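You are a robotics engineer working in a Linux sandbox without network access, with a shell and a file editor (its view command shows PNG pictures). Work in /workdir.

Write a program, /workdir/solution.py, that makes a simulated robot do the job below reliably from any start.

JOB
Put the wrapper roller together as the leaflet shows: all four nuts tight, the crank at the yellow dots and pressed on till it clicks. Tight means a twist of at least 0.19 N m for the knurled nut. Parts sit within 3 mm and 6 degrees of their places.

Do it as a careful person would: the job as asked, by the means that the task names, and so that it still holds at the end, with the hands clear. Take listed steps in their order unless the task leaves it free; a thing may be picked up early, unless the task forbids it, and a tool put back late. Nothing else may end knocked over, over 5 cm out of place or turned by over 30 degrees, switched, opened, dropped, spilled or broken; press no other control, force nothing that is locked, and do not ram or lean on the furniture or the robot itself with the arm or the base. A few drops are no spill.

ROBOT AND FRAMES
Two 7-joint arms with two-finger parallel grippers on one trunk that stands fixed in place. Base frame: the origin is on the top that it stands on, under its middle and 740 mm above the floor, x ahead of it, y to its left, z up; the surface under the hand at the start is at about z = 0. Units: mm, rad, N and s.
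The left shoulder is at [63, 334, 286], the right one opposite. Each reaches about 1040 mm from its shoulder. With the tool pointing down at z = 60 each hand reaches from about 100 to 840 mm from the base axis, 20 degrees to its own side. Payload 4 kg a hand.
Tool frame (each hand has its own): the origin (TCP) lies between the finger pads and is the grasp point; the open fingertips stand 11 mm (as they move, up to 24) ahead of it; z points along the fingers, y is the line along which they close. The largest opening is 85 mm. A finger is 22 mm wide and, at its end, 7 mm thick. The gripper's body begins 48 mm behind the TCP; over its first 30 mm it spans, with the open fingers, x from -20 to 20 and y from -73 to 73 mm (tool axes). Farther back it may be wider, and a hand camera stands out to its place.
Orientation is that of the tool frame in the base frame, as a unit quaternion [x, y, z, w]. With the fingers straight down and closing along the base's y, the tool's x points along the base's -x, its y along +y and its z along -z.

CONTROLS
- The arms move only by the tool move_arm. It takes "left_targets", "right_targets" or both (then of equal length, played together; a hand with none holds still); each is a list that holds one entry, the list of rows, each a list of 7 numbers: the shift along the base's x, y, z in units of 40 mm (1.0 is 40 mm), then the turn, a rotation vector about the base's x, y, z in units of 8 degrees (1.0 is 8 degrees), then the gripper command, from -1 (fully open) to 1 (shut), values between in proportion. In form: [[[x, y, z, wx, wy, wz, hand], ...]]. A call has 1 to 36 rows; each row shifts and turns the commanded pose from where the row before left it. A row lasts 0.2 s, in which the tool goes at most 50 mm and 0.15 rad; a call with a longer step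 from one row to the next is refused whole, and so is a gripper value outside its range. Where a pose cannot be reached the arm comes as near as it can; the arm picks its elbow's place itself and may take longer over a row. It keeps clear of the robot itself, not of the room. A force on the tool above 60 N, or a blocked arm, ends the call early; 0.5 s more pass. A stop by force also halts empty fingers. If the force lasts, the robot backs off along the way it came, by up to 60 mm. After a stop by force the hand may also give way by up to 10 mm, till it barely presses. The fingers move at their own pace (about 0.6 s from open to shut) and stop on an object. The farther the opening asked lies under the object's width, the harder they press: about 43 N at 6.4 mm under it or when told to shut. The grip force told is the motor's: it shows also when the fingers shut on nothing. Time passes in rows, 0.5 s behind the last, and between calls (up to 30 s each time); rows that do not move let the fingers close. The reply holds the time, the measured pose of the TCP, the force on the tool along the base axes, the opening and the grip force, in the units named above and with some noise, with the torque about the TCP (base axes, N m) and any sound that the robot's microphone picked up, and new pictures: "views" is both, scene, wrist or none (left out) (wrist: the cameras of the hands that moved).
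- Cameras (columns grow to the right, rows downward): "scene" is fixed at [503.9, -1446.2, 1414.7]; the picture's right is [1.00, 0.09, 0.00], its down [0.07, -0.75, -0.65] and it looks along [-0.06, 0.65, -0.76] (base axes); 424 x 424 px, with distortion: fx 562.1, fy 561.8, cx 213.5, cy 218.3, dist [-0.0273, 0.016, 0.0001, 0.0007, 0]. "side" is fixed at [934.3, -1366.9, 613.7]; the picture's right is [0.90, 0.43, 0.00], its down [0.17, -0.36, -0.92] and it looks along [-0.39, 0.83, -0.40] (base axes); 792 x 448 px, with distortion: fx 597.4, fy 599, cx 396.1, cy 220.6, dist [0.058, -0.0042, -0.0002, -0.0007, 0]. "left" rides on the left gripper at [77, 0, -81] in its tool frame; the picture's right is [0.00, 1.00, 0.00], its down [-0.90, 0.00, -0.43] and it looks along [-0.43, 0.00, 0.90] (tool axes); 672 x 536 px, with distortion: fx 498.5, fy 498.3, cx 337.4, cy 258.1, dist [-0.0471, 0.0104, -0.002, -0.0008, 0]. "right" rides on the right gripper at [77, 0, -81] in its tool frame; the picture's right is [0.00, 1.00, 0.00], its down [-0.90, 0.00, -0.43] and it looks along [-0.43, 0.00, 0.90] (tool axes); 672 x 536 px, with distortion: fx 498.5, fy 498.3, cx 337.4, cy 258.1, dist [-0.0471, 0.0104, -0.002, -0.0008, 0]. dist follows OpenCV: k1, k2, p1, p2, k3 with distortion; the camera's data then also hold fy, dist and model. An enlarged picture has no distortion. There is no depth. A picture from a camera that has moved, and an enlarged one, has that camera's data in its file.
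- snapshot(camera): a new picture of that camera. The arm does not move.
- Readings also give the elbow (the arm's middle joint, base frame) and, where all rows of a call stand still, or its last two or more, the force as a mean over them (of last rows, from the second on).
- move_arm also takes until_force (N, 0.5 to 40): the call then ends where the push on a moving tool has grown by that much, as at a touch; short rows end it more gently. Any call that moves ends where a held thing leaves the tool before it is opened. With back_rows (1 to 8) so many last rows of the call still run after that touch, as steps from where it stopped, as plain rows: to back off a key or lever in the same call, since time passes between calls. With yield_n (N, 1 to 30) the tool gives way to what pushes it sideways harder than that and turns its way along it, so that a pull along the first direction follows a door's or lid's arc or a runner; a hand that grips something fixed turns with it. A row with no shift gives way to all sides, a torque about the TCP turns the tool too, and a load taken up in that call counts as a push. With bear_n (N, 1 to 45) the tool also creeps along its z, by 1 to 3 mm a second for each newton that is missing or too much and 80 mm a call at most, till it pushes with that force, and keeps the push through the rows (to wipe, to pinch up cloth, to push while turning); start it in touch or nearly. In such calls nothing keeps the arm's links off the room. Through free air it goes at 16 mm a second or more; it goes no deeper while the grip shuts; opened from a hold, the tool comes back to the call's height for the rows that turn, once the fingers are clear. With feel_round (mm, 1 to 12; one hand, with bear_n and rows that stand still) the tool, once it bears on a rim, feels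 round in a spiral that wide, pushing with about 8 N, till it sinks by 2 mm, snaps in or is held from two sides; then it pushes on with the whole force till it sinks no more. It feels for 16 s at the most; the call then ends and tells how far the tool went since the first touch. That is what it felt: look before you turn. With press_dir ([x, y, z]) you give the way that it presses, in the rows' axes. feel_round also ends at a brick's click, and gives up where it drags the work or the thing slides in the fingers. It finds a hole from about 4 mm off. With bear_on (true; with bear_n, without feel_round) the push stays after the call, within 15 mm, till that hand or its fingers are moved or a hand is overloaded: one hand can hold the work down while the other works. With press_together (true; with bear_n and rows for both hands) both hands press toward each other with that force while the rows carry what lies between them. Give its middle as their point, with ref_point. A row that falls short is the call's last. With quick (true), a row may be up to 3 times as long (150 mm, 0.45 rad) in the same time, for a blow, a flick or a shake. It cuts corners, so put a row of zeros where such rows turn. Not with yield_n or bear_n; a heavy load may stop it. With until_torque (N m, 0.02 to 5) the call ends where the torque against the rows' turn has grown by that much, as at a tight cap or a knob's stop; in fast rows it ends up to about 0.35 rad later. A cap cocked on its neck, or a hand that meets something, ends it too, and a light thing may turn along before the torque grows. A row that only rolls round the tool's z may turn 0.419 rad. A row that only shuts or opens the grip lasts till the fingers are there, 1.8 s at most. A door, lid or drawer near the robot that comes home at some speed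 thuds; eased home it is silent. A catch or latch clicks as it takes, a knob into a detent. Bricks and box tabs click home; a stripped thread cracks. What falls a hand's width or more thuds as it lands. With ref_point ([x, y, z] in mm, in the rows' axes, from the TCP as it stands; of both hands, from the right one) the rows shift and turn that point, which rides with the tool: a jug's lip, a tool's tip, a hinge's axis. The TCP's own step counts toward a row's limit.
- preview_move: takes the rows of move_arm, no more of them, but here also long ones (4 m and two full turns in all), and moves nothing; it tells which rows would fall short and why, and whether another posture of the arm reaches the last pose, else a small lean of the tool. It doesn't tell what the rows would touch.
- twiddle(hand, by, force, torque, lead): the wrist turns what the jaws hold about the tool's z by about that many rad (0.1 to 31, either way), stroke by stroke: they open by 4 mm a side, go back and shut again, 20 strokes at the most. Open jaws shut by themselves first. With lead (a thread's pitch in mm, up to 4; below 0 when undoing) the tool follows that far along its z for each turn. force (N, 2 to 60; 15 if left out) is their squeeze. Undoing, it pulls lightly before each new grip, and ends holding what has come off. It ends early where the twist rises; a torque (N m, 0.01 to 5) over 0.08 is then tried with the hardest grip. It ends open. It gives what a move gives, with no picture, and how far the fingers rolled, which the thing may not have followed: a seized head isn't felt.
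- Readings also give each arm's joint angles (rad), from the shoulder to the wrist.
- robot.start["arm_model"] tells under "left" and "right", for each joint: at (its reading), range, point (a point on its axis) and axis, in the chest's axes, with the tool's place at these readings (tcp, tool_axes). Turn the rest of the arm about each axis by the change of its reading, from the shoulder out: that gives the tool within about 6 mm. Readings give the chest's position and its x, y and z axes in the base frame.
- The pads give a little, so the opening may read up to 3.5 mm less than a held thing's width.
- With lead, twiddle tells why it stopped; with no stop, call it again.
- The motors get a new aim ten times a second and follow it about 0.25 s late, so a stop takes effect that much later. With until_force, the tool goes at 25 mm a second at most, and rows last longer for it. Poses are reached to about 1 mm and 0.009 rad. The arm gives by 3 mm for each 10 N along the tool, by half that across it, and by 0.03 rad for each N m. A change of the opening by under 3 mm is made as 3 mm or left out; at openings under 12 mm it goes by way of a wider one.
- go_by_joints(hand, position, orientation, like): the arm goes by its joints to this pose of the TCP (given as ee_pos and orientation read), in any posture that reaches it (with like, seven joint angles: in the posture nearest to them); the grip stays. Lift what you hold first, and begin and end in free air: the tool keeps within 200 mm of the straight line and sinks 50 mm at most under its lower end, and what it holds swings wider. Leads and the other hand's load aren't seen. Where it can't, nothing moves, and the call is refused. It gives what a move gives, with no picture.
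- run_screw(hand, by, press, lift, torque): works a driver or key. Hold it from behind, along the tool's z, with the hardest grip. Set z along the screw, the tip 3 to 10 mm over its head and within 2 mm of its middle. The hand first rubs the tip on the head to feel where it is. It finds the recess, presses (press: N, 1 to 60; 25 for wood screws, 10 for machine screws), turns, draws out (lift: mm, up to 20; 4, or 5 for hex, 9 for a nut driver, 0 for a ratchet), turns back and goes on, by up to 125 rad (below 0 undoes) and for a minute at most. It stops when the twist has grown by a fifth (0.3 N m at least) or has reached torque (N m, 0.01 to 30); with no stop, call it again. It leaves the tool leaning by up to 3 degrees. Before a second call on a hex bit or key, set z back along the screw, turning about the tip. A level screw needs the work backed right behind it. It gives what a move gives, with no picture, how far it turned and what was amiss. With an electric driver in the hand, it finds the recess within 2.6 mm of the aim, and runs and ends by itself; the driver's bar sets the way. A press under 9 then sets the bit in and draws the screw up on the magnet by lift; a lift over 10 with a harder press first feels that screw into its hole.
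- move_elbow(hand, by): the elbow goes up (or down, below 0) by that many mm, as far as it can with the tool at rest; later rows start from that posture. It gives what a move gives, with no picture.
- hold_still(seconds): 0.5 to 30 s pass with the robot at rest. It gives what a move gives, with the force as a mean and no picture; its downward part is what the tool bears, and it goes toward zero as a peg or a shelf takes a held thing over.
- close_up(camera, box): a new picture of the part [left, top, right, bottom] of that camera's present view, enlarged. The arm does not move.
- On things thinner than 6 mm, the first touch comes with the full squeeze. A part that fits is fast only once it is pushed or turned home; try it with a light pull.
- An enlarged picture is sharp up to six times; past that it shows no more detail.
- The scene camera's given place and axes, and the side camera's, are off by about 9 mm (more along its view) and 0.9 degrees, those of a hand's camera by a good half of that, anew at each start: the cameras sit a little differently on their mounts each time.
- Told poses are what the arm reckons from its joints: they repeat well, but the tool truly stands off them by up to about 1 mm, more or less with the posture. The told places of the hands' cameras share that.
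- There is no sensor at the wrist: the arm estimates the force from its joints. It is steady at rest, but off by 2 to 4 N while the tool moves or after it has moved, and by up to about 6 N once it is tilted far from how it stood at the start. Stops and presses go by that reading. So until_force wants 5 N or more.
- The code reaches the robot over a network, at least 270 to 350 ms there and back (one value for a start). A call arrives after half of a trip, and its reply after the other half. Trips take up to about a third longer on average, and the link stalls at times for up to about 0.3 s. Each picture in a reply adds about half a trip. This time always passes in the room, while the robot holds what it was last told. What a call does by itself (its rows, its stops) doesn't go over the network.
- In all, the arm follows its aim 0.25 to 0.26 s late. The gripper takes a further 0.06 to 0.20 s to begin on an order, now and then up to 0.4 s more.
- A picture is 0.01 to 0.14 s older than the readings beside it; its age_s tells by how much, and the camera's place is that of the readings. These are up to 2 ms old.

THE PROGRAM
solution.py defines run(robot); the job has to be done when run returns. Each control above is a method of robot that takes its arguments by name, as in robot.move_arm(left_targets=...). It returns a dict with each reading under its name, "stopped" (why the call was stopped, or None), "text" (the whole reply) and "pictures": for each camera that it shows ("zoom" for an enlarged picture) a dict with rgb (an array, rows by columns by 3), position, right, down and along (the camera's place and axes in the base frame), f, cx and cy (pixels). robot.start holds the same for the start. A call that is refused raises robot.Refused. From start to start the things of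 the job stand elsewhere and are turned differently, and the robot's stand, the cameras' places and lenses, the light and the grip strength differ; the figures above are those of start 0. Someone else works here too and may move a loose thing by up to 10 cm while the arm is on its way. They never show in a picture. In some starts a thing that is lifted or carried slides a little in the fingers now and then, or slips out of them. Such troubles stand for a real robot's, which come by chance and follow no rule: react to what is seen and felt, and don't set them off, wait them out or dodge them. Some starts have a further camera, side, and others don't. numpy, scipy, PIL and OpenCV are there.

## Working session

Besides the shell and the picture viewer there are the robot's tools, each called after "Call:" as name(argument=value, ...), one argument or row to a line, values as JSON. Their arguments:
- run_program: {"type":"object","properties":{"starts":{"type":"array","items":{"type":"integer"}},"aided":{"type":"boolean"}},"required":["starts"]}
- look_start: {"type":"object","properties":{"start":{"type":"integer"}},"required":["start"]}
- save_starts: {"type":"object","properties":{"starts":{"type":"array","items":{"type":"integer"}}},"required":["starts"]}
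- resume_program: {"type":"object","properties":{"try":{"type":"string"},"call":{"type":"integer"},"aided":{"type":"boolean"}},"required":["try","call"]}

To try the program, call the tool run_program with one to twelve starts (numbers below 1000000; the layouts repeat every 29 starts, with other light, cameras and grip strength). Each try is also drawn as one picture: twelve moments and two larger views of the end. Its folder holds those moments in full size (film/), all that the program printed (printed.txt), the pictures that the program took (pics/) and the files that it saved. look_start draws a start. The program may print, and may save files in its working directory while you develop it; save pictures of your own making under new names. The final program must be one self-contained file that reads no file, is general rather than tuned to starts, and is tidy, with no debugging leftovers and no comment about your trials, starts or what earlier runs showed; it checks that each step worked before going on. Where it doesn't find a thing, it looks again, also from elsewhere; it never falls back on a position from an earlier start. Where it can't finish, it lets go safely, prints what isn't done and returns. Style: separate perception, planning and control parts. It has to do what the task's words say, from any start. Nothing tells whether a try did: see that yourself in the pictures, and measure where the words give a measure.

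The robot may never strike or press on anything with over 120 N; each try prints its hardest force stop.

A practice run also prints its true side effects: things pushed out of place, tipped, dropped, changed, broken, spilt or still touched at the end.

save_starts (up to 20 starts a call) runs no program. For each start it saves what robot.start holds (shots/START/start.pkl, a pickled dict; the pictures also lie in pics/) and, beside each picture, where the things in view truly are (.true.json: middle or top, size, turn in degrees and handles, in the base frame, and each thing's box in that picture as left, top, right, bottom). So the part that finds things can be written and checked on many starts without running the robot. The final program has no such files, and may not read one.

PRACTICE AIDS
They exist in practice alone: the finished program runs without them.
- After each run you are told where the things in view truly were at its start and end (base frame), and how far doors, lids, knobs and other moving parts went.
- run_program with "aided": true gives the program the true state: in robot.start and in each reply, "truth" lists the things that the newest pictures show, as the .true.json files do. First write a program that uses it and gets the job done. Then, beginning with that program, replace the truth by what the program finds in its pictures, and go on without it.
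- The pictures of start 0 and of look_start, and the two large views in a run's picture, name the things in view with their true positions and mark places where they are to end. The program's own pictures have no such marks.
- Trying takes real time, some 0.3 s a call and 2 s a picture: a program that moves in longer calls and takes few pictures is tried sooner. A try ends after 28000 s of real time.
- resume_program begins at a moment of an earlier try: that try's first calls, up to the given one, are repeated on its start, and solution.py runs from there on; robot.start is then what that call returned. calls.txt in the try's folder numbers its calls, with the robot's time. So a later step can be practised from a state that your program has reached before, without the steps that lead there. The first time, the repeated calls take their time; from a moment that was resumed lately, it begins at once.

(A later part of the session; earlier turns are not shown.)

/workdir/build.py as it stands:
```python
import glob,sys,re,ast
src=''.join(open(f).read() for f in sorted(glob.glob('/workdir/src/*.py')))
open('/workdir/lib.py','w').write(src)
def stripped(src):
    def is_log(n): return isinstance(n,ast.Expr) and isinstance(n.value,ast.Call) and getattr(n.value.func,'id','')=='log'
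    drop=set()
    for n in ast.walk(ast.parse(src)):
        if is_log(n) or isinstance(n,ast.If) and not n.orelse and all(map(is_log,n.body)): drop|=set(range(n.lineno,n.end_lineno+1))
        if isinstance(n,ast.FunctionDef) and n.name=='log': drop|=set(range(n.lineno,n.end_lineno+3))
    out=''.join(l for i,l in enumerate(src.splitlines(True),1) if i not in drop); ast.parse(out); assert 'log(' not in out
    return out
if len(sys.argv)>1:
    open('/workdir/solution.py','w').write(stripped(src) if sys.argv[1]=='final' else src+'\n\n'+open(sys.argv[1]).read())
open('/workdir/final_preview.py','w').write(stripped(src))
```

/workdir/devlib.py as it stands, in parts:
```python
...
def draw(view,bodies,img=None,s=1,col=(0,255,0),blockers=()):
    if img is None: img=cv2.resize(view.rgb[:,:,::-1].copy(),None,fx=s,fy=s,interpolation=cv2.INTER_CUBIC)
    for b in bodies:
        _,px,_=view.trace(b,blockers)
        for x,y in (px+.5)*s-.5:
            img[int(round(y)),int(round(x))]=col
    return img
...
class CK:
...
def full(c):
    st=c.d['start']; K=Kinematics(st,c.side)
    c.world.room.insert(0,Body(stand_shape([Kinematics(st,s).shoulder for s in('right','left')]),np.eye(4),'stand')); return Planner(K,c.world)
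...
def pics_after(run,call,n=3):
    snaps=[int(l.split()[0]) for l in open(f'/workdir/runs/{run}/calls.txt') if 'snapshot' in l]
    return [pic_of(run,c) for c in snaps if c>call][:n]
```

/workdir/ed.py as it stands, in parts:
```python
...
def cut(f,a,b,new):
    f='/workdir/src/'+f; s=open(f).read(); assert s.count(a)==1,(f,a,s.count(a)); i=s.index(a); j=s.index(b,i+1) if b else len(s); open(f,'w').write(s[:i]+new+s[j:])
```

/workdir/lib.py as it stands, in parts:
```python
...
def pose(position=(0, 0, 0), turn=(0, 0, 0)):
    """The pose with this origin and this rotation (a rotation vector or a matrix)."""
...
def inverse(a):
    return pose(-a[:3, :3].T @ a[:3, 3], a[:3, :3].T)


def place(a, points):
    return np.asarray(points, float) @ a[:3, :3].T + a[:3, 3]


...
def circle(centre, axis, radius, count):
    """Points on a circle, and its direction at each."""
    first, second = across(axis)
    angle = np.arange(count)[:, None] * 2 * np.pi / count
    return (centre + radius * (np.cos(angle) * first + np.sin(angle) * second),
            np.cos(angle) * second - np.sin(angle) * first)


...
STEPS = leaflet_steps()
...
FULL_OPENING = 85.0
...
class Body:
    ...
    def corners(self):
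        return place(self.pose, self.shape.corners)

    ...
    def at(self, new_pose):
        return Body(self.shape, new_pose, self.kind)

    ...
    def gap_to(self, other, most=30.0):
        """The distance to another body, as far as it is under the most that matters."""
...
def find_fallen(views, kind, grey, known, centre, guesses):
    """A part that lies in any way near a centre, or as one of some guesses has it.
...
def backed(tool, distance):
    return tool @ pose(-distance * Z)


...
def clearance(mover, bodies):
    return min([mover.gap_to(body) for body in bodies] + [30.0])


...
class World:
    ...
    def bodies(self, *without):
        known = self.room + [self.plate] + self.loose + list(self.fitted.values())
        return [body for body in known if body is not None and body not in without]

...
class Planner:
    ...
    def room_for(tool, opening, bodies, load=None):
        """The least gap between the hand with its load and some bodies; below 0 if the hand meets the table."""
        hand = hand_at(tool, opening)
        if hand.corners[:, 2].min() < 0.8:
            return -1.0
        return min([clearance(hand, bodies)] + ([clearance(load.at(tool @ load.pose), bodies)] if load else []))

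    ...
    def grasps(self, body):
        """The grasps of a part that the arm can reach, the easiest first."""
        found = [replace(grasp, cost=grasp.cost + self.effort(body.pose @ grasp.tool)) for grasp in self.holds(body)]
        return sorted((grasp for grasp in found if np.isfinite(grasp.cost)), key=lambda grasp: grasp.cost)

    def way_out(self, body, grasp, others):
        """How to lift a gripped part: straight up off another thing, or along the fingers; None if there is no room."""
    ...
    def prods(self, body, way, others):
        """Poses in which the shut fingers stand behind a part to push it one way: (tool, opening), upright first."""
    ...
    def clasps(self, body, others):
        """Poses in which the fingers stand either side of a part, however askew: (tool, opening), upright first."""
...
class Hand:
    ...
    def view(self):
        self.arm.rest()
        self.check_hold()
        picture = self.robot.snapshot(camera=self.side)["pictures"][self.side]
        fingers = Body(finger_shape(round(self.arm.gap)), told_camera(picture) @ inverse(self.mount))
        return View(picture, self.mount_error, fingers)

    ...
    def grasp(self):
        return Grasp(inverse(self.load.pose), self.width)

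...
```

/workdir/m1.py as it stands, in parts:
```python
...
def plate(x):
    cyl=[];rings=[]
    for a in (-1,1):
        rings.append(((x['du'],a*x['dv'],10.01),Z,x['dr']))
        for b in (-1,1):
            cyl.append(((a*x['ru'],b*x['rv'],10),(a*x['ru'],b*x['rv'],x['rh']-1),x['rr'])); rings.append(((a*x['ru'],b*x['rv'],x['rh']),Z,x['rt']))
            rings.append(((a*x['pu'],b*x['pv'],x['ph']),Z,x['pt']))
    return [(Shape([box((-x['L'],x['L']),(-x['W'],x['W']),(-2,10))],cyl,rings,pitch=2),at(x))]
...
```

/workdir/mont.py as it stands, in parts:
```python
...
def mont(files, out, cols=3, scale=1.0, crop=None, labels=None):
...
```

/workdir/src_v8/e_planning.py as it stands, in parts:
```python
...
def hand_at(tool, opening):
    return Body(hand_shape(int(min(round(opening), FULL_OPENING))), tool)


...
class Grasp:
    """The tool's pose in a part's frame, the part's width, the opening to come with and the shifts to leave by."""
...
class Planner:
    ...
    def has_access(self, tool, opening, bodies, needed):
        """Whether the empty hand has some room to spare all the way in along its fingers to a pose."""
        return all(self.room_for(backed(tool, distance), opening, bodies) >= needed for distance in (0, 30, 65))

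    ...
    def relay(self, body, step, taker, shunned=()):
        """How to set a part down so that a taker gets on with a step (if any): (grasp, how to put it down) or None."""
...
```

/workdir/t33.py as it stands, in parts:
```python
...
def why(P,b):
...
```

```bash
cd /workdir; sed -n '/^class Grasp/,$p' src/e_planning.py; cat t33.py
```

```text
class Grasp:
    """The tool's pose in a part's frame, the part's width, the opening to come with and the shifts to leave by."""
    tool: np.ndarray
    width: float
    cost: float = 0.0
    opening: float = None
    way_out: tuple = ()


@dataclass
class Release:
    """A way to let a part go over the table: with one direction on top and from some height, to fall to a rest."""
    top: np.ndarray
    height: float
    rest: np.ndarray
    cost: float


def releases(kind, grasp):
    """For each rest that a grasp can give a part, the release that comes nearest to it.

    A part that lies on one finger has to stand on the table when it is let go; else it may drop a little.
    """
    shape, back, tilts = PARTS[kind].shape, -grasp.tool[:3, 2], np.arange(0, 90, 3)[:, None] * DEG
    shut, opened = (hand_at(grasp.tool, grasp.width + play).corners for play in (0, 10))
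    for rest in PARTS[kind].rests:
        tops = unit(np.cos(tilts) * rest + np.sin(tilts) * unit(back - rest * (back @ rest)))
        bottom, propped = (shape.corners @ tops.T).min(0), np.abs(tops @ grasp.tool[:3, 1]) > 0.3
        height = np.maximum(bottom - np.where(propped, (shut @ tops.T).min(0), (opened @ tops.T).min(0) - 1.5), 0)
        fall = tops @ shape.skin.mean(0) - bottom
        for i in np.flatnonzero((tops @ back > 0.45) & (height < np.where(propped, 0.5, 4)))[:1]:
            past_balance = PARTS[kind].topples_to(tops[min(i + 4 + int(height[i]), len(tops) - 1)]) @ rest > 0.98
            if i == 0 or past_balance and grasp.width < 45 and fall[i] < fall[0] + 22:
                lean = np.arccos(min(tops[i] @ back, 1))
                yield Release(tops[i], height[i], rest, (fall[i] - fall[0]) / 1.5 + height[i] / 4 + 2 * lean ** 2)


class Planner:
    """Chooses viewpoints, grasps, places to put things and the ways between them."""

    LEANS = np.array([0, -10, 10, -20, 20, -32, 32, -45, 45, -52, -58, -65, -71]) * DEG
    PRODS = DEG * np.array([(0, 0), (-25, 0), (-25, 90), (-25, -90), (-45, 0), (-50, 90), (-50, -90), (-58, 0),
                            (-68, 0)])
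    TRAVEL_HEIGHT = ROD_TOP + 18

    def __init__(self, kinematics, world):
        self.kinematics, self.world = kinematics, world
        self.failed = []

    def effort(self, tool):
        """A cost for working at a pose; it grows with each failure there."""
        alike = sum(norm(tool[:3, 3] - other[:3, 3]) < 9 and norm(rotation_between(tool, other)) < 7 * DEG
                    for other in self.failed)
        return self.kinematics.effort(tool) + 2.0 * alike

    def viewpoints(self, mount, target, distance, facing, best_lean):
        """Tool poses from which the camera sees a point, first those that face and lean most nearly as asked."""
        found = []
        for way, lean, stretch in itertools.product(np.arange(0, 360, 20) * DEG, np.array([-22, -10, 2, 14, 26]) * DEG,
                                                    (1, 0.8)):
            tool = tool_pose((0, 0, 0), way, lean)
            tool[:3, 3] = target - place(tool @ mount, (0, 0, distance * stretch))
            cost = (abs(lean - best_lean) + 3 * (1 - stretch) + 0.25 * abs(wrap(way - facing))
                    + self.kinematics.effort(tool))
            if np.isfinite(cost) and self.kinematics.slack(tool) > 20 and tool[2, 3] > self.TRAVEL_HEIGHT + 15 \
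                    and abs(self.kinematics.polar(tool)[0]) < 1.5:
                found.append((cost, len(found), tool))
        for _, _, tool in sorted(found):
            eye, bodies = place(tool, mount[:3, 3]), self.world.bodies()
            near = [body for body in bodies if body.distance(target[None])[0] > 5]
            if not any(body.hides(eye, target[None], 3)[0] for body in near) and self.room_for(tool, 85, bodies) > 25:
                yield tool

    @staticmethod
    def room_for(tool, opening, bodies, load=None):
        """The least gap between the hand with its load and some bodies; below 0 if the hand meets the table."""
        hand = hand_at(tool, opening)
        if hand.corners[:, 2].min() < 0.8:
            return -1.0
        return min([clearance(hand, bodies)] + ([clearance(load.at(tool @ load.pose), bodies)] if load else []))

    def has_access(self, tool, opening, bodies, needed):
        """Whether the empty hand has some room to spare all the way in along its fingers to a pose."""
        return all(self.room_for(backed(tool, distance), opening, bodies) >= needed for distance in (0, 30, 65))

    def headroom(self, tool, opening, load):
        """How far a pose lies below the height to travel at: over everything, or with a load just over what is near."""
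        hand = hand_at(tool, opening)
        if load is None:
            return max(self.TRAVEL_HEIGHT - hand.corners[:, 2].min(), 0)
        points = np.vstack([place(tool, hand.shape.skin), place(tool @ load.pose, load.shape.skin)])
        floor = np.full(len(points), 10.0)
        for body in self.world.bodies():
            top = body.corners[:, 2].max()
            if top < 2 * ROD_TOP and norm((body.centre - tool[:3, 3])[:2]) < body.shape.radius + 300:
                over = (points[:, :2] @ body.outline[:, :2].T + body.outline[:, 2]).max(1) < 18
                floor[over] = np.maximum(floor[over], top)
        return (floor + 15 - points[:, 2]).max()

    def routes(self, start, goal, opening, load):
        """Ways from pose to pose, up, across and down, that keep clear of all known bodies."""
        bodies, within_reach = self.world.bodies(), self.kinematics.within_reach

        def free(path, most):
            needed = min([most] + [self.room_for(tool, opening, bodies, load) - 2 for tool in (path[0], path[-1])])
            return all(self.room_for(tool, opening, bodies, load) >= needed for tool in subdivided(path))

        for extra in (0, 70, 180):
            first, last = (within_reach(pose((max(self.headroom(tool, opening, load), 0) + extra) * Z) @ tool)
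                           for tool in (start, goal))
            if free([start, first], 8) and free([last, goal], 8):
                for swing in self.kinematics.swings(first, last):
                    tools = [first, *map(within_reach, subdivided([first] + swing, 40) if load else swing)]
                    heights = [tool[2, 3] + self.headroom(tool, opening, load) + extra * bool(load) for tool in tools]
                    heights = np.r_[first[2, 3], maximum_filter1d(heights, 3 if load else 1)[1:-1], last[2, 3]]
                    heights = np.minimum(np.maximum.accumulate(heights), np.maximum.accumulate(heights[::-1])[::-1])
                    path = [within_reach(pose((z - tool[2, 3]) * Z) @ tool) for tool, z in zip(tools, heights)]
                    if free(path, 12):
                        yield path + [goal]

    def aloft(self, tool, opening, load):
        """A pose, raised till the hand and its load can swing over everything."""
        movers = [hand_at(tool, opening)] + ([load.at(tool @ load.pose)] if load else [])
        bottom = min(body.corners[:, 2].min() for body in movers)
        return self.kinematics.within_reach(pose(max(self.TRAVEL_HEIGHT + 70 - bottom, 0) * Z) @ tool)

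    def home(self):
        """A pose in which the arm is at ease, pointing down over the table."""
        shoulder, middle = self.kinematics.shoulder, self.world.plate.centre if self.world.plate else 380 * X - 300 * Y
        bearing = np.arctan2(*(middle - shoulder)[1::-1])
        return tool_pose((*(shoulder[:2] + 400 * unit((middle - shoulder)[:2])), 340), bearing + np.pi)

    def hops(self, joints, goal, opening, load):
        """Good postures, over a pose or else at home, into which the arm can swing by its joints."""
        arm, bodies = self.kinematics, self.world.bodies()
        for tool in (self.aloft(goal, opening, load), self.home()):
            posture = arm.posture(tool)
            if posture is not None:
                rooms = [self.room_for(arm.forward(joints + share * (posture - joints))[0], opening, bodies, load)
                         for share in np.linspace(0, 1, 25)]
                if min(rooms) > min(15, rooms[0] - 3):
                    yield posture

    def carries(self, body, grasp, goal):
        """Whether there is a way for a part from where it lies to a pose."""
        start, load = pose(sum(grasp.way_out[-1:], 0 * Z)) @ body.pose @ grasp.tool, body.at(inverse(grasp.tool))
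        planner = Planner(self.kinematics, replace(self.world, loose=self.world.loose_but(body)))
        return next(planner.routes(start, goal @ grasp.tool, grasp.width, load), None) is not None

    def holds(self, body):
        """All grasps from above of a part as it lies, whatever the arm's reach and whatever stands round it."""
        part, skin, floor = PARTS[body.kind], place(body.pose, body.shape.skin), body.corners[:, 2].min() + 2
        for lean, pinch, side in itertools.product(self.LEANS, part.pinches, (-1, 1)):
            axis = body.pose[:3, :3] @ pinch.axis
            slant = np.arcsin(np.clip(axis[2], -1, 1))
            if abs(slant) < (40 if part.spindle is None else 10) * DEG:
                askew = pose(place(body.pose, pinch.point), -slant * unit(np.cross(Z, axis)))
                edge = 9 * np.clip(lean / (40 * DEG), -1, 1)
                tool = tool_pose(((11 - abs(edge)) * abs(np.sin(lean)) - pinch.depth) * Z,
                                 np.arctan2(axis[1], axis[0]) + side * np.pi / 2, lean)
                tool = askew @ tool @ pose((-edge, 0, -tip_reach(pinch.width)))
                lack = floor - Body(finger_shape(round(pinch.width)), tool).corners[:, 2].min() + 6 * abs(slant)
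                tool[:3, 3] += askew[:3, 2] * max(lack, 0) / np.cos(slant)
                x, y, z = place(inverse(tool), skin).T
                y = y[(np.abs(x) < 10) & (z < tip_reach(pinch.width) - 1) & (np.abs(y) < pinch.width / 2 + 4)]
                if len(y) and min(y.max(), -y.min()) > pinch.width / 2 - 3 and np.ptp(y) < pinch.width + 1.5:
                    yield Grasp(inverse(body.pose) @ tool, pinch.width, pinch.cost + 2.5 * abs(lean) + 3 * abs(slant))

    def grasps(self, body):
        """The grasps of a part that the arm can reach, the easiest first."""
        found = [replace(grasp, cost=grasp.cost + self.effort(body.pose @ grasp.tool)) for grasp in self.holds(body)]
        return sorted((grasp for grasp in found if np.isfinite(grasp.cost)), key=lambda grasp: grasp.cost)

    def way_out(self, body, grasp, others):
        """How to lift a gripped part: straight up off another thing, or along the fingers; None if there is no room."""
        tool, needed = body.pose @ grasp.tool, min(2, clearance(body, others) - 1)
        ways = [(6 * Z, 28 * Z)] if body.corners[:, 2].min() > 5 else []
        for first, last in ways + [(rise * Z, rise * Z - length * tool[:3, 2]) for rise, length in ((6, 22), (2, 60))]:
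            shifts = [pose(shift) for shift in (first, (first + last) / 2, last, last + 25 * Z)]
            if all(clearance(body.at(shift @ body.pose), others) > needed
                   and self.room_for(shift @ tool, grasp.width, others) > 0 for shift in shifts):
                return first, last
        return None

    def usable(self, body, grasp, others):
        """The grasp with the opening that leaves most room to go in and out, or None if there is no room."""
        tool = body.pose @ grasp.tool
        for play, needed in ((20, 8), (14, 4), (9, 2)):
            opening = min(grasp.width + play, FULL_OPENING)
            if self.has_access(tool, opening, others, needed) and hand_at(tool, opening).gap_to(body) > 0.5:
                way_out = self.way_out(body, grasp, others)
                return way_out and Grasp(grasp.tool, grasp.width, grasp.cost + (20 - play) / 20, opening, way_out)
        return None

    def fitting(self, step, grasp, others):
        """With a grasp, the best of a part's poses for letting it go at its seat: (cost, its turn) or None."""
        found = []
        for turn in PARTS[step.kind].turns:
            tool = self.world.plate.pose @ step.seat @ step.release @ turn @ grasp.tool
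            way = self.world.plate.pose[:3, :3] @ step.way
            stages = [pose(way * share * (step.entry + 5)) @ tool for share in (0, 0.3, 0.6, 1)]
            lean = np.arccos(np.clip(-tool[2, 2], -1, 1))
            cost = max(map(self.effort, stages))
            if step.kind == "nut":
                cost = max(cost, self.kinematics.effort(over_nut(self.world.plate.pose @ step.seat, tool)))
            if lean < 36 * DEG and np.isfinite(cost):
                found.append((cost, len(found), turn, stages))
        for cost, _, turn, stages in sorted(found):
            room = min(self.room_for(tool, grasp.width + 5, others) for tool in stages)
            if room > 0.5:
                return cost + 0.5 * max(0, 1 - room / 5), turn
        return None

    def over_seat(self, step, turn):
        """The pose that a part is carried to before it goes down to its seat."""
        plate = self.world.plate.pose
        there = plate @ pose((step.entry + 12) * np.array(step.way)) @ step.seat @ step.release @ turn
        return pose(max(ROD_TOP + 15 - place(there, PARTS[step.kind].shape.corners)[:, 2].min(), 0) * Z) @ there

    def direct(self, body, step, others):
        """The best grasp that takes an upright part straight to its seat: (cost, grasp) or None."""
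        best, trials = None, 4
        for grasp in self.grasps(body) if tilt_of(body) < 30 * DEG else []:
            if not trials or best and grasp.cost >= best[0]:
                break
            fit = self.fitting(step, grasp, others)
            grasp = fit and self.usable(body, grasp, others)
            if grasp and (not best or grasp.cost + fit[0] < best[0]):
                if self.carries(body, grasp, self.over_seat(step, fit[1])):
                    best = grasp.cost + fit[0], grasp
                else:
                    trials -= 1
        return best

    def serves(self, step):
        """Whether the arm can do a step at all, given a part that lies well."""
        part = resting(step.kind, PARTS[step.kind].rests[0], np.zeros(3), 0)
        others = self.world.bodies(*self.world.loose)
        fits = (self.fitting(step, grasp, others) for grasp in self.holds(part))
        return any(fit and fit[0] < 3 for fit in fits)

    def free_spots(self, body, taker, shunned):
        """Roomy spots within easy reach of this arm and of the taker, and far from some parts; the best first."""
        world, size = self.world, body.shape.radius
        spots = world.spots(35)
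        room = np.min([other.distance(spots + 10 * Z) for other in world.bodies(body)], 0) - size
        elbow_room = np.min([other.distance(spots + height * Z) for other in world.room for height in (100, 250)], 0)
        strain = np.max([np.abs(norm((spots - p.kinematics.shoulder)[:, :2]) - 440) for p in (self, taker)], 0) / 200
        cost = (strain + strain ** 4 + norm(spots - body.centre) / 400 - np.minimum(room, 50) / 25
                - np.minimum(elbow_room, 200) / 100)
        x, y, _ = place(inverse(world.plate.pose), spots).T
        safe = (room > min(8, 30 - 0.6 * size)) & (elbow_room > 90)
        safe &= (np.abs(x) + size < 385) & (y - size > -250) & (y < 200)
        for other in shunned:
            safe &= norm((spots - other.centre)[:, :2]) > size + other.shape.radius + 80
        spots = spots[safe][np.argsort(cost[safe])]
        while len(spots):
            yield spots[0]
            spots = spots[norm(spots - spots[0]) > 55]

    def shelf(self, body, grasp, release, taker, handy, shunned=()):
        """Where to let a part go so that it comes to lie handy: (the part at rest, its pose on release) or None."""
        others, trials = self.world.bodies(body), 5
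        for spot in itertools.islice(self.free_spots(body, taker, shunned), 10):
            options = [pose(release.height * Z) @ resting(body.kind, release.top, spot, yaw).pose
                       for yaw in np.arange(0, 360, 30) * DEG]
            for there in sorted(options, key=lambda option: self.effort(option @ grasp.tool))[:8:2]:
                tool = there @ grasp.tool
                room = min(self.room_for(pose(6 * Z) @ backed(tool, distance), grasp.width + 10, others)
                           for distance in (0, 25, 50))
                if trials and self.effort(tool) < 0.6 and min(room, clearance(body.at(there), others)) > 8:
                    turn = upward(there[:3, :3] @ release.rest) @ there @ inverse(upward(release.rest))
                    put = resting(body.kind, release.rest, spot, heading(turn))
                    if handy(put) and self.carries(body, grasp, backed(tool, 35) @ inverse(grasp.tool)):
                        return put, there
                    trials -= 1
        return None

    def regrasps(self, body, others):
        """The grasps of a part with their releases: (its tier afterwards, grasp, release), the most upright first."""
        options = [(PARTS[body.kind].tier(release.rest), grasp.cost + release.cost, grasp, release)
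                   for grasp in self.grasps(body) for release in releases(body.kind, grasp)]
        options.sort(key=lambda option: option[:2])
        for tier, alike in itertools.groupby(options, lambda option: option[0]):
            usable = ((tier, self.usable(body, grasp, others), release) for _, _, grasp, release in alike)
            yield from itertools.islice((option for option in usable if option[1]), 5)

    def goes_on(self, body, step, others):
        """Whether the arm can take a part to its seat, or else set it down more upright."""
        tier = PARTS[body.kind].tier(body.pose[2, :3])
        if tier == 0:
            return self.direct(body, step, others) is not None
        return next(self.regrasps(body, others), [tier])[0] < tier

    def relay(self, body, step, taker, shunned=()):
        """How to set a part down so that a taker gets on with a step (if any): (grasp, how to put it down) or None."""
        others = self.world.bodies(body)

        def handy(put):
            return not step or taker.goes_on(put, step, others)

        for _, grasp, release in self.regrasps(body, others):
            put = self.shelf(body, grasp, release, taker, handy, shunned)
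            if put:
                return grasp, put
        return None

    def blockers(self, body):
        """The loose neighbours that keep a part from being gripped, first those that alone do so."""
        def grippable(*without):
            return any(self.usable(body, grasp, self.world.bodies(body, *without)) for grasp in self.grasps(body))

        near = [other for other in self.world.loose_but(body) if other.gap_to(body, 80) < 80]
        if grippable() or not grippable(*near):
            return []
        return sorted(near, key=lambda other: (not grippable(other), other.gap_to(body, 80)))

    def prods(self, body, way, others):
        """Poses in which the shut fingers stand behind a part to push it one way: (tool, opening), upright first."""
        skin, (floor, top) = place(body.pose, body.shape.skin), np.percentile(body.corners[:, 2], (0, 100))
        backs = np.arange(body.shape.radius + 40, 0, -1.5)
        for (lean, roll), facing, lift in itertools.product(self.PRODS, range(0, 360, 30), (2.5, PLATE_TOP + 3)):
            tool = tool_pose(np.zeros(3), facing * DEG + np.arctan2(way[1], way[0]), lean) @ spin(Z, roll)
            fingers = Body(finger_shape(0), tool)
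            tip = place(tool, tip_reach(0) * Z)
            tool[:3, 3] = np.r_[body.centre[:2] - tip[:2], floor + lift - fingers.corners[:, 2].min()]
            if floor + lift < top - 6 and np.isfinite(self.effort(tool)):
                points = skin[:: len(skin) // 150 + 1] + backs[:, None, None] * way
                gaps = Body(fingers.shape, tool).distance(points.reshape(-1, 3)).reshape(len(backs), -1).min(1)
                tool = pose(-(backs[np.argmax(gaps < 1)] + 3) * way) @ tool
                if gaps.min() < 1 and self.effort(tool) < 1.9 and self.has_access(tool, 0, others + [body], 1.5):
                    yield tool, 0

    def clasps(self, body, others):
        """Poses in which the fingers stand either side of a part, however askew: (tool, opening), upright first."""
        skin, floor = place(body.pose, body.shape.skin), body.corners[:, 2].min()
        for lean, facing, (depth, lift) in itertools.product(self.LEANS[self.LEANS <= 0], range(0, 360, 15),
                                                             ((8, 2.5), (2, 2.5), (2, PLATE_TOP + 2))):
            tool = backed(tool_pose(body.centre, facing * DEG, lean), tip_reach(45) - depth)
            tool[2, 3] += max(floor + lift - Body(finger_shape(45), tool).corners[:, 2].min(), 0)
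            x, y, z = place(inverse(tool), skin).T
            y = y[(np.abs(x) < 11) & (z < tip_reach(45) - 2)]
            if len(y) > 10 and np.ptp(y) + 10 < FULL_OPENING:
                tool, opening = tool @ pose((y.min() + y.max()) / 2 * Y), np.ptp(y) + 10
                if self.effort(tool) < 1.9 and self.has_access(tool, opening, others + [body], 1.5):
                    yield tool, opening

    def shove(self, body):
        """How to push or tow a part that can't be gripped to a roomier place: (tool, opening, shift) or None."""
        others = self.world.bodies(body)
        needed = min(2, clearance(body, others) - 1)

        def roominess(shift):
            points = [(*(body.centre + shift)[:2], body.corners[:, 2].max() + height) for height in (10, 50, 100)]
            return np.min([other.distance(np.array(points)) for other in others] + [[70] * 3], 0).sum()

        best, most, clasps = None, roominess(0) + 6, list(itertools.islice(self.clasps(body, others), 12))
        for way in circle(np.zeros(3), Z, 1, 16)[0]:
            lengths = list(itertools.takewhile(
                lambda length: clearance(body.at(pose(length * way) @ body.pose), others) > needed, range(10, 71, 10)))
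            gains = [roominess(length * way) - 0.1 * length for length in lengths]
            contacts = itertools.chain(itertools.islice(self.prods(body, way, others), 20), clasps)
            for tool, opening in contacts if max(gains, default=0) > most else []:
                for length, gain in zip(lengths, gains):
                    shift = (length if opening else length + 3) * way
                    end = pose(shift) @ tool
                    if self.effort(end) > 1.9 or not self.has_access(end, opening, others, 1.5):
                        break
                    if gain > most:
                        best, most = (tool, opening, shift), gain
                if most >= max(gains):
                    break
        return best
from devlib import *
import lib,time,sys,re,collections
lib.log=print
def why(P,b):
    W=P.world; o=W.bodies(b); H=list(P.holds(b)); G=P.grasps(b); cnt=collections.Counter()
    print(b.kind,place(inverse(W.plate.pose),b.centre),'holds',len(H),'reach',len(G),'near',[(x.kind,round(x.gap_to(b,80))) for x in o if x.gap_to(b,80)<80])
    for g in G:
        t=b.pose@g.tool; op=min(g.width+9,85)
        bad=[x.kind for x in o if min(P.room_for(backed(t,d),op,[x]) for d in (0,30,65))<2]
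        if hand_at(t,op).corners[:,2].min()<.8: bad=['table']
        if not bad: bad=['self'] if hand_at(t,op).gap_to(b)<=.5 else ['OK' if P.way_out(b,g,o) else 'wayout']
        cnt[(g.width,tuple(bad))]+=1
    print(cnt)
if __name__=='__main__':
    c=CK('045_start1010/ck_e620.pkl'); P=full(c); W=c.world
    b=find_fallen([c.view(f) for f in pics_after('045_start1010',620)],'block',c.grey,W.bodies(),np.array([717,-463,0.]),[]); W.loose.append(b); why(P,b)
    print([ (t,round(g.cost,1),r.rest) for t,g,r in P.regrasps(b,W.bodies(b))]); t0=time.time(); print(P.relay(b,STEPS[6],P),time.time()-t0, P.relay(b,None,P) is not None)
    c=CK('045_start1013/ck_e207.pkl'); P=full(c); W=c.world
    b=Body(PARTS['drive roller'].shape,pose((424.2,-175,16.3))@spin(Z,-45*DEG),'drive roller')
    b=find_fallen([c.view(f) for f in pics_after('045_start1013',207)],'drive roller',c.grey,W.bodies(),b.centre*(1,1,0),[b]); W.loose.append(b); why(P,b)
    print(place(inverse(W.plate.pose),[x for x in W.room if x.kind=='cradle'][0].centre),CRADLE_PITCH,CRADLE_AXIS, inverse(W.plate.pose)@b.pose)
    mont([c.view(f).rgb[:,:,::-1].copy() for f in pics_after('045_start1013',207,2)],'v/a.png',2,.8)
```

```bash
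cd /workdir; export OMP_NUM_THREADS=1 OPENBLAS_NUM_THREADS=1; python3 build.py; cat > t47.py <<'E'
from t33 import *
c=CK('057_start1045/ck_e304.pkl'); P=full(c); W=c.world
vs=[c.view(f) for f in pics_after('057_start1045',304)]
b=find_fallen(vs,'block',c.grey,W.bodies(),np.array([385,-274,0.]),[])[1]; W.loose.append(b); why(P,b)
print(inverse(W.plate.pose)@b.pose); print('shoulder',place(inverse(W.plate.pose),P.kinematics.shoulder))
o=W.bodies(b); print('clearance',clearance(b,o),'clasps',len(list(P.clasps(b,o))))
for way in circle(np.zeros(3), Z, 1, 16)[0]:
    L=list(itertools.takewhile(lambda l: clearance(b.at(pose(l*way)@b.pose),o)>min(2,clearance(b,o)-1),range(10,71,10)))
    print((W.plate.pose[:3,:3].T@way).round(1),len(L),len(list(itertools.islice(P.prods(b,way,o),3))) if L else '')
mont([draw(v,[b],blockers=o) for v in vs],'v/a.png',3,.8)
E
timeout 500 python3 t47.py; python3 build.py x_dev.py
```

```text
  fallen block 0.66 [ 371.03 -292.76   31.64] [ 0.01 -0.02  1.  ]
block [ 44.14 -24.86  31.57] holds 52 reach 40 near [('plate', 1), ('bar', 71), ('frame', 17), ('block', 15), ('drive roller', 0)]
Counter({(26, ('plate', 'frame', 'block', 'drive roller')): 16, (33, ('plate', 'frame', 'block', 'drive roller')): 12, (33, ('drive roller',)): 4, (33, ('plate', 'frame', 'drive roller')): 3, (26, ('frame',)): 2, (26, ('leaflet', 'plate', 'frame', 'block', 'drive roller')): 2, (33, ('plate', 'drive roller')): 1})
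[[ -1.     0.09   0.02  43.88]
 [ -0.09  -1.    -0.02 -24.53]
 [  0.01  -0.02   1.    15.08]
 [  0.     0.     0.     1.  ]]
shoulder [-149.59 -270.96  285.83]
clearance -0.3473940211412998 clasps 0
[-0.7 -0.7  0. ] 1 0
[-0.4 -0.9  0. ] 1 0
[-0. -1.  0.] 1 0
[ 0.4 -0.9  0. ] 1 0
[ 0.7 -0.7  0. ] 2 0
[ 0.9 -0.4  0. ] 2 0
[ 1. -0.  0.] 1 3
[0.9 0.4 0. ] 0 
[0.7 0.7 0. ] 0 
[0.4 0.9 0. ] 0 
[0. 1. 0.] 0 
[-0.4  0.9  0. ] 0 
[-0.7  0.7  0. ] 0 
[-0.9  0.4  0. ] 0 
[-1.  0.  0.] 7 0
[-0.9 -0.4  0. ] 7 0
```

View /workdir/v/a.png

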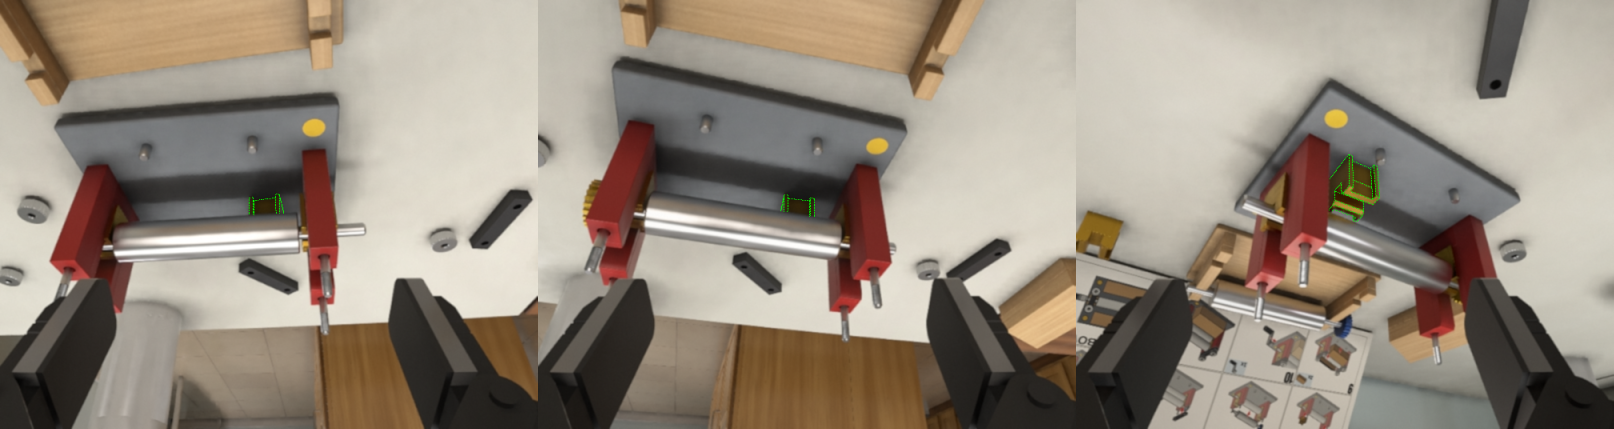

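```bash
cd /workdir; export OMP_NUM_THREADS=1 OPENBLAS_NUM_THREADS=1; python3 build.py; cat > t48.py <<'E'
from t33 import *
c=CK('057_start1045/ck_e304.pkl'); P=full(c); W=c.world
vs=[c.view(f) for f in pics_after('057_start1045',304)]
b=find_fallen(vs,'block',c.grey,W.bodies(),np.array([385,-274,0.]),[])[1]; W.loose.append(b); o=W.bodies(b)
for g in P.grasps(b):
    t=b.pose@g.tool; r=[min(P.room_for(backed(t,d),g.width+p,o) for d in (0,30,65)) for p in (9,5,3)]
    if max(r)>-3: print(g.width,(inverse(W.plate.pose)@t)[:3,2].round(2),(inverse(W.plate.pose)@t)[:3,3].round(0),round(g.cost,1),np.round(r,1),P.way_out(b,g,o))
E
timeout 500 python3 t48.py; python3 build.py x_dev.py
```

```text
  fallen block 0.66 [ 371.03 -292.76   31.64] [ 0.01 -0.02  1.  ]
26 [-0.01 -0.   -1.  ] [ 44. -25.  54.] 0.0 [-1. -1. -1.] None
26 [-0.01 -0.   -1.  ] [ 44. -25.  54.] 0.2 [-1. -1. -1.] None
26 [ 0.   -0.17 -0.98] [ 44. -23.  56.] 0.5 [-1. -1. -1.] None
26 [-0.03  0.17 -0.98] [ 45. -27.  56.] 0.8 [-1. -1. -1.] None
26 [-0.03  0.17 -0.98] [ 45. -27.  56.] 0.8 [-1. -1. -1.] None
26 [ 0.02 -0.34 -0.94] [ 44. -21.  56.] 0.9 [-1. -1. -1.] None
33 [-0.    0.02 -1.  ] [ 44. -25.  54.] 1.1 [-1. -1. -1.] None
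26 [ 0.   -0.17 -0.98] [ 44. -23.  56.] 1.1 [-1. -1. -1.] None
33 [-0.    0.02 -1.  ] [ 44. -25.  54.] 1.3 [-1. -1. -1.] None
26 [ 0.03 -0.53 -0.85] [ 44. -18.  56.] 1.4 [-1. -1. -1.] None
33 [-0.17  0.01 -0.98] [ 46. -25.  55.] 1.5 [-1. -1. -1.] None
26 [-0.04  0.34 -0.94] [ 45. -29.  56.] 1.6 [-1. -1. -1.] None
26 [ 0.02 -0.34 -0.94] [ 44. -21.  56.] 1.8 [-1. -1. -1.] None
33 [-0.34 -0.01 -0.94] [ 48. -25.  56.] 1.9 [-1. -1. -1.] None
33 [ 0.17  0.04 -0.98] [ 42. -26.  55.] 2.0 [-1. -1. -1.] None
33 [ 0.17  0.04 -0.98] [ 42. -26.  55.] 2.0 [-1. -1. -1.] None
26 [ 0.05 -0.71 -0.71] [ 44. -14.  55.] 2.0 [-1. -1. -1.] None
33 [-0.17  0.01 -0.98] [ 46. -25.  55.] 2.2 [-1. -1. -1.] None
26 [-0.04  0.34 -0.94] [ 45. -29.  56.] 2.2 [-1. -1. -1.] None
26 [ 0.03 -0.53 -0.85] [ 44. -18.  56.] 2.4 [-1. -1. -1.] None
33 [-0.53 -0.03 -0.85] [ 50. -25.  56.] 2.5 [-1. -1. -1.] None
33 [ 0.34  0.05 -0.94] [ 40. -26.  56.] 2.8 [-1. -1. -1.] None
33 [-0.34 -0.01 -0.94] [ 48. -25.  56.] 2.8 [-1. -1. -1.] None
33 [-0.71 -0.05 -0.71] [ 54. -24.  54.] 3.0 [-1. -1. -1.] None
26 [ 0.05 -0.71 -0.71] [ 44. -14.  55.] 3.1 [-1. -1. -1.] None
26 [ 0.06 -0.79 -0.62] [ 43. -11.  54.] 3.4 [-1. -1. -1.] None
33 [-0.53 -0.03 -0.85] [ 50. -25.  56.] 3.5 [-1. -1. -1.] None
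33 [ 0.34  0.05 -0.94] [ 40. -26.  56.] 3.6 [-1. -1. -1.] None
26 [ 0.07 -0.85 -0.53] [43. -9. 52.] 3.7 [-1. -1. -1.] None
26 [-0.09  0.94 -0.33] [ 46. -45.  48.] 4.0 [-1.  1.  2.] None
26 [-0.08  0.9  -0.42] [ 46. -43.  50.] 4.0 [-1.   0.9  1.9] None
33 [-0.71 -0.05 -0.71] [ 54. -24.  54.] 4.1 [-1. -1. -1.] None
33 [-0.79 -0.06 -0.62] [ 57. -24.  53.] 4.5 [-1. -1. -1.] None
33 [-0.85 -0.06 -0.53] [ 59. -24.  52.] 4.7 [-1. -1. -1.] None
33 [-0.9  -0.07 -0.42] [ 62. -24.  50.] 5.1 [-1. -1. -1.] None
33 [-0.94 -0.08 -0.33] [ 63. -24.  48.] 5.4 [-1. -1. -1.] None
```

```bash
cd /workdir; export OMP_NUM_THREADS=1 OPENBLAS_NUM_THREADS=1; cat > ed8.py <<'E'
from ed import *
cut('e_planning.py','    def way_out(self, body, grasp, others):','    def fitting','''    def way_out(self, body, grasp, others):
        """How to lift a gripped part: straight up off another thing, along the fingers, or else out and then up.

        Gives the two shifts to go by, or None if there is no room.
        """
        tool, needed = body.pose @ grasp.tool, min(2, clearance(body, others) - 1)
        back, raised = -tool[:3, 2], body.corners[:, 2].min() > 5
        ways = [(6 * Z, 28 * Z)] * int(raised) + [(6 * Z, 6 * Z + 22 * back), (2 * Z, 2 * Z + 60 * back)]
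        if raised and back[2] < 0.8:
            ways += [(Z + length * back * (1, 1, 0), 28 * Z + length * back * (1, 1, 0)) for length in (10, 20, 30)]
        for first, last in ways:
            shifts = [pose(shift) for shift in (first, (first + last) / 2, last, last + 25 * Z)]
            if all(clearance(body.at(shift @ body.pose), others) > needed
                   and self.room_for(shift @ tool, grasp.width, others) > 0 for shift in shifts):
                return first, last
        return None

    def usable(self, body, grasp, others):
        """The grasp with the opening that leaves most room to go in and out, or None if there is no room.

        The narrowest opening is only for parts that lie on something, where the neighbours can't be moved.
        """
        tool, raised = body.pose @ grasp.tool, body.corners[:, 2].min() > 5
        for play, needed, cost in ((20, 8, 0), (14, 4, 0.3), (9, 2, 0.55), (5, 0.7, 4))[:4 if raised else 3]:
            opening = min(grasp.width + play, FULL_OPENING)
            if self.has_access(tool, opening, others, needed) and hand_at(tool, opening).gap_to(body) > 0.5:
                way_out = self.way_out(body, grasp, others)
                return way_out and Grasp(grasp.tool, grasp.width, grasp.cost + cost, opening, way_out)
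        return None

''')
E
python3 ed8.py; python3 build.py; cat >> t48.py <<'E'
t0=time.time(); r=P.relay(b,STEPS[6],P); print(r and (r[0].opening,r[0].way_out,r[1][0].centre,r[1][0].pose[2,:3]),time.time()-t0)
E
timeout 500 python3 t48.py | grep -v "\-1. -1. -1"; python3 build.py x_dev.py; echo '{"resume":"057_start1045/ck_e382.pkl","steps":7,"cap":300}' > cfg.json; grep -B3 -A3 "CHECKPOINT e382" runs/057_start1045/log.txt | cut -c1-120;  grep "CHECKPOINT 6" runs/057_start1045/log.txt
```

```text
  fallen block 0.66 [ 371.03 -292.76   31.64] [ 0.01 -0.02  1.  ]
26 [-0.09  0.94 -0.33] [ 46. -45.  48.] 4.0 [-1.  1.  2.] (array([-6.04, -7.28,  1.  ]), array([-6.04, -7.28, 28.  ]))
26 [-0.08  0.9  -0.42] [ 46. -43.  50.] 4.0 [-1.   0.9  1.9] (array([-5.77, -6.99,  1.  ]), array([-5.77, -6.99, 28.  ]))
(31, (array([-6.04, -7.28,  1.  ]), array([-6.04, -7.28, 28.  ])), array([ 583.76, -385.18,   16.5 ]), array([0., 0., 1.])) 2.311833381652832
== CHECKPOINT 6 call 382 t 697.6 real 672
STEP upper dotted block call 382
LOST the block can't be gripped where it lies
== CHECKPOINT e382 call 382 t 697.6 real 758
  fallen block 0.66 [ 371.24 -291.72   29.94] [-0.01  0.01  1.  ]
  examined [-46.28  12.3  -55.63] 4.58
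LOST the block can't be gripped where it lies
== CHECKPOINT 6 call 382 t 697.6 real 672
```

```bash
cd /workdir; echo '{"resume":"057_start1045/ck_6.pkl","steps":7,"cap":300}' > cfg.json
```

```text
(no output)
```

Call:
resume_program(
  try="057_start1045",
  call=382,
)

```text
start 1045: the program ran to its end; ended at 846 s after 79 calls; force stops 0; side effects: none; picture: runs/058_start1045/film.png
truly, at the start (base frame, mm): side frame middle [185.0, -221.0, 44.0], turned -51.0 degrees; bridge bar middle [263.0, -385.0, 6.0], turned -4.0 degrees; bearing block middle [211.0, -57.0, 17.0], turned -107.0 degrees; bearing block middle [35.0, -235.0, 17.0], turned 72.0 degrees; dough ramp middle [309.0, 7.0, 29.0], turned 40.0 degrees; side frame middle [500.0, -383.0, 44.0], turned -78.0 degrees; bridge bar middle [490.0, -489.0, 6.0], turned 125.0 degrees; bearing block middle [585.0, -355.0, 17.0], turned -147.0 degrees; bearing block middle [630.0, -252.0, 17.0], turned 48.0 degrees; dough ramp middle [550.0, -602.0, 29.0], turned -131.0 degrees; drive roller middle [460.0, -153.0, 29.0], turned 48.0 degrees; pressure roller middle [499.0, -94.0, 29.0], turned 48.0 degrees; knurled nut middle [67.0, -147.0, 7.0], turned 62.0 degrees; knurled nut middle [221.0, -133.0, 7.0], turned 168.0 degrees; knurled nut middle [438.0, -473.0, 7.0], turned -66.0 degrees; knurled nut middle [671.0, -382.0, 7.0], turned 59.0 degrees
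truly, at the end (base frame, mm): side frame middle [297.0, -184.0, 58.0], turned -45.0 degrees; bridge bar middle [263.0, -385.0, 6.0], turned -4.0 degrees; bearing block middle [297.0, -184.0, 53.0], turned 135.0 degrees; bearing block middle [417.0, -304.0, 86.0], turned -45.0 degrees; dough ramp middle [309.0, 7.0, 29.0], turned 40.0 degrees; side frame middle [417.0, -304.0, 58.0], turned -44.0 degrees; bridge bar middle [490.0, -489.0, 6.0], turned 125.0 degrees; bearing block middle [418.0, -304.0, 53.0], turned 136.0 degrees; bearing block middle [296.0, -184.0, 86.0], turned -45.0 degrees; dough ramp middle [550.0, -602.0, 29.0], turned -131.0 degrees; drive roller middle [361.0, -248.0, 62.0], turned 45.0 degrees; pressure roller middle [502.0, -91.0, 29.0], turned 48.0 degrees; knurled nut middle [67.0, -147.0, 7.0], turned 62.0 degrees; knurled nut middle [221.0, -133.0, 7.0], turned 168.0 degrees; knurled nut middle [438.0, -473.0, 7.0], turned -66.0 degrees; knurled nut middle [671.0, -382.0, 7.0], turned 59.0 degrees
```

```bash
cd /workdir; cp -r src src_v9; python3 build.py final; python3 unused.py; awk 'length>120' solution.py | wc -l; wc -l solution.py; grep -nE "log\(|open\(|pickle|truth|print\(|import |TODO|start [0-9]|trial" solution.py; sed -n '1,/^# MODELS/p' solution.py
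```

```text
unused def run
0
2625 solution.py
6:import contextlib
7:import functools
8:import itertools
9:from dataclasses import dataclass, field, replace
11:import cv2
12:import numpy as np
13:from scipy.ndimage import maximum_filter1d
14:from scipy.optimize import least_squares
15:from scipy.spatial import ConvexHull
16:from scipy.spatial.transform import Rotation
760:        def errors(trial):
761:            off = pose_error(np.eye(4), mount @ mount_error(trial) @ pads) if pads is not None else np.zeros(6)
762:            return np.r_[trial / leeway, off / (0.4, 0.25, 0.4, 0.01, 0.01, 0.003), plate_errors(apply(trial).pose)]
1612:        best, trials = None, 4
1614:            if not trials or best and grasp.cost >= best[0]:
1622:                    trials -= 1
1653:        others, trials = self.world.bodies(body), 5
1661:                if trials and self.effort(tool) < 0.6 and min(room, clearance(body.at(there), others)) > 8:
1666:                    trials -= 1
2621:        print(f"Stopped: {reason}.")
2625:        print(f"Not done: {', '.join(undone)}." if undone else "The wrapper roller is put together.")
"""Puts the wrapper roller together in the leaflet's order.

The parts are found by fitting their models to the edges in the hand camera's pictures. Each one is gripped,
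measured in the fingers, lined up with its guides, fed in by touch and then checked in a new picture.
"""
import contextlib
import functools
import itertools
from dataclasses import dataclass, field, replace

import cv2
import numpy as np
from scipy.ndimage import maximum_filter1d
from scipy.optimize import least_squares
from scipy.spatial import ConvexHull
from scipy.spatial.transform import Rotation

# ======================================================================================
# GEOMETRY: poses are 4 x 4 matrices, lengths are mm, angles are rad
# ======================================================================================

X, Y, Z = np.eye(3)
DEG = np.pi / 180


def pose(position=(0, 0, 0), turn=(0, 0, 0)):
    """The pose with this origin and this rotation (a rotation vector or a matrix)."""
    turn = np.asarray(turn, float)
    result = np.eye(4)
    result[:3, :3] = turn if turn.ndim == 2 else cv2.Rodrigues(turn)[0]
    result[:3, 3] = position
    return result


def spin(axis, angle):
    return pose(turn=np.asarray(axis, float) * angle)


def inverse(a):
    return pose(-a[:3, :3].T @ a[:3, 3], a[:3, :3].T)


def place(a, points):
    return np.asarray(points, float) @ a[:3, :3].T + a[:3, 3]


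def rotation_between(a, b):
    """The rotation vector, in the base's axes, that turns pose a into pose b."""
    return Rotation.from_matrix(b[:3, :3] @ a[:3, :3].T).as_rotvec()


def pose_error(a, b):
    """The shift and the turn that take pose a to pose b."""
    return np.r_[b[:3, 3] - a[:3, 3], rotation_between(a, b)]


def heading(a):
    return np.arctan2(a[1, 0], a[0, 0])


def wrap(angle):
    return (angle + np.pi) % (2 * np.pi) - np.pi


def norm(v):
    return np.linalg.norm(v, axis=-1)


def unit(v):
    v = np.asarray(v, float)
    return v / np.maximum(norm(v), 1e-12)[..., None]


def nudged(a, step, about):
    """Pose a, turned by step[3:] about a point and shifted by step[:3]."""
    return pose(about + step[:3], step[3:]) @ pose(-about) @ a


def across(axis):
    """Two unit vectors at right angles to an axis and to each other."""
    first = unit(np.cross(axis, Z if abs(axis[2]) < 0.9 else Y))
    return first, np.cross(axis, first)


def circle(centre, axis, radius, count):
    """Points on a circle, and its direction at each."""
    first, second = across(axis)
    angle = np.arange(count)[:, None] * 2 * np.pi / count
    return (centre + radius * (np.cos(angle) * first + np.sin(angle) * second),
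            np.cos(angle) * second - np.sin(angle) * first)


def box(xs, ys, zs):
    return np.array(list(itertools.product(xs, ys, zs)), float)


def prism(xs, profile):
    """A convex (y, z) profile drawn out along x."""
    return np.array([(x, y, z) for x in xs for y, z in profile], float)


def mirrored(corners, axis):
    return [corners, corners * (1 - 2 * axis)]


class Shape:
    """A rigid thing made of convex blocks and cylinders, with the edges that a camera may see.

    A cylinder is (one end, the other end, radius); a ring is a drawn circle (centre, axis, radius),
    a seam a drawn line (one end, the other end).
    """

    def __init__(self, blocks=(), cylinders=(), rings=(), seams=(), pitch=1.5):
        self.cylinders = [(np.array(a, float), np.array(b, float), r) for a, b, r in cylinders]
        self.pitch = pitch
        self.pieces = list(blocks) + [
            np.vstack([circle(end, unit(b - a), r, 16)[0] for end in (a, b)]) for a, b, r in self.cylinders]
        faces = [np.unique(ConvexHull(piece).equations.round(6), axis=0) for piece in self.pieces]
        self.planes = np.tile([0, 0, 0, -1.0], (len(faces), max(map(len, faces)), 1))
        for planes, face in zip(self.planes, faces):
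            planes[:len(face)] = face
        self.corners = np.vstack(self.pieces)
        self.centre = (self.corners.min(0) + self.corners.max(0)) / 2
        self.radius = norm(self.corners - self.centre).max()
        self.middles = np.array([piece.mean(0) for piece in self.pieces])
        self.radii = np.array([norm(piece - piece.mean(0)).max() for piece in self.pieces])
        lines = [line for piece, face in zip(blocks, faces) for line in self._creases(piece, face)]
        lines += [circle(np.array(c, float), axis, r, max(12, int(2 * np.pi * r / pitch))) for c, axis, r in rings]
        lines += [self._samples(*np.array(seam, float)) for seam in seams]
        self.points = np.vstack([p for p, _ in lines] + [np.zeros((0, 3))])
        self.directions = np.vstack([d for _, d in lines] + [np.zeros((0, 3))])

    def _samples(self, a, b):
        count = max(1, int(norm(b - a) / self.pitch))
        share = (np.arange(count)[:, None] + 0.5) / count
        return a + share * (b - a), np.tile(unit(b - a), (count, 1))

    def _creases(self, piece, face):
        """Samples of a block's edges, without those that lie flat against another block."""
        touching = np.abs(piece @ face[:, :3].T + face[:, 3]) < 1e-3
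        for i, j in itertools.combinations(range(len(piece)), 2):
            if np.sum(touching[i] & touching[j]) >= 2:
                points, directions = self._samples(piece[i], piece[j])
                probes = circle(np.zeros(3), directions[0], 0.1, 25)[0]
                filled = (self.distance((points[:, None] + probes).reshape(-1, 3)) < 0).reshape(-1, 25).sum(1)
                keep = (np.abs(filled - 12.5) > 1.2) & (filled < 23)
                yield points[keep], directions[keep]

    def skin(self):
        """Points spread over the surface, for tests of clearance."""
        spacing, layers = np.clip(2.5 * self.pitch, 4, 14), []
        for piece in self.pieces:
            for a, b, c in piece[ConvexHull(piece).simplices]:
                count = int(max(norm(b - a), norm(c - a), norm(c - b)) / spacing) + 1
                i, j = np.array([(i, j) for i in range(count + 1) for j in range(count + 1 - i)]).T[..., None] / count
                layers.append(a + i * (b - a) + j * (c - a))
        points = np.vstack([self.corners] + layers)
        return points[np.unique(np.round(points / (0.7 * spacing)), axis=0, return_index=True)[1]]

    def distance(self, points):
        """A lower bound of how far points lie outside; below 0 inside."""
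        return (self.planes[..., :3] @ points.T + self.planes[..., 3:]).max(1).min(0)

    def hides(self, eye, points, margin=-0.15):
        """Which points the shape, grown by a margin, hides from an eye."""
        normals = self.planes[..., :3]
        height = normals @ eye + self.planes[..., 3] - margin * norm(normals)
        rate = normals @ (points - eye).T
        rate[np.abs(rate) < 1e-9] = 1e-9
        crossing = -height[..., None] / rate
        enter = np.where(rate < 0, crossing, 0).max(1)
        leave = np.where(rate > 0, crossing, 1).min(1)
        return (enter < np.minimum(leave, 1)).any(0)

    def edges(self, eye):
        """The edge samples that an eye sees, with the flanks of the cylinders: (points, directions)."""
        lines = [(self.points, self.directions)]
        for a, b, radius in self.cylinders:
            axis = unit(b - a)
            toward = eye - a - axis * ((eye - a) @ axis)
            cosine = radius / max(norm(toward), 1.01 * radius)
            for side in (-1, 1):
                out = radius * (cosine * unit(toward) + side * np.sqrt(1 - cosine ** 2) * np.cross(axis, unit(toward)))
                lines.append(self._samples(a + out, b + out))
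        points, directions = np.vstack([p for p, _ in lines]), np.vstack([d for _, d in lines])
        seen = ~self.hides(eye, points)
        return points[seen], directions[seen]


# ======================================================================================
# MODELS: the parts, the plate and the robot
```

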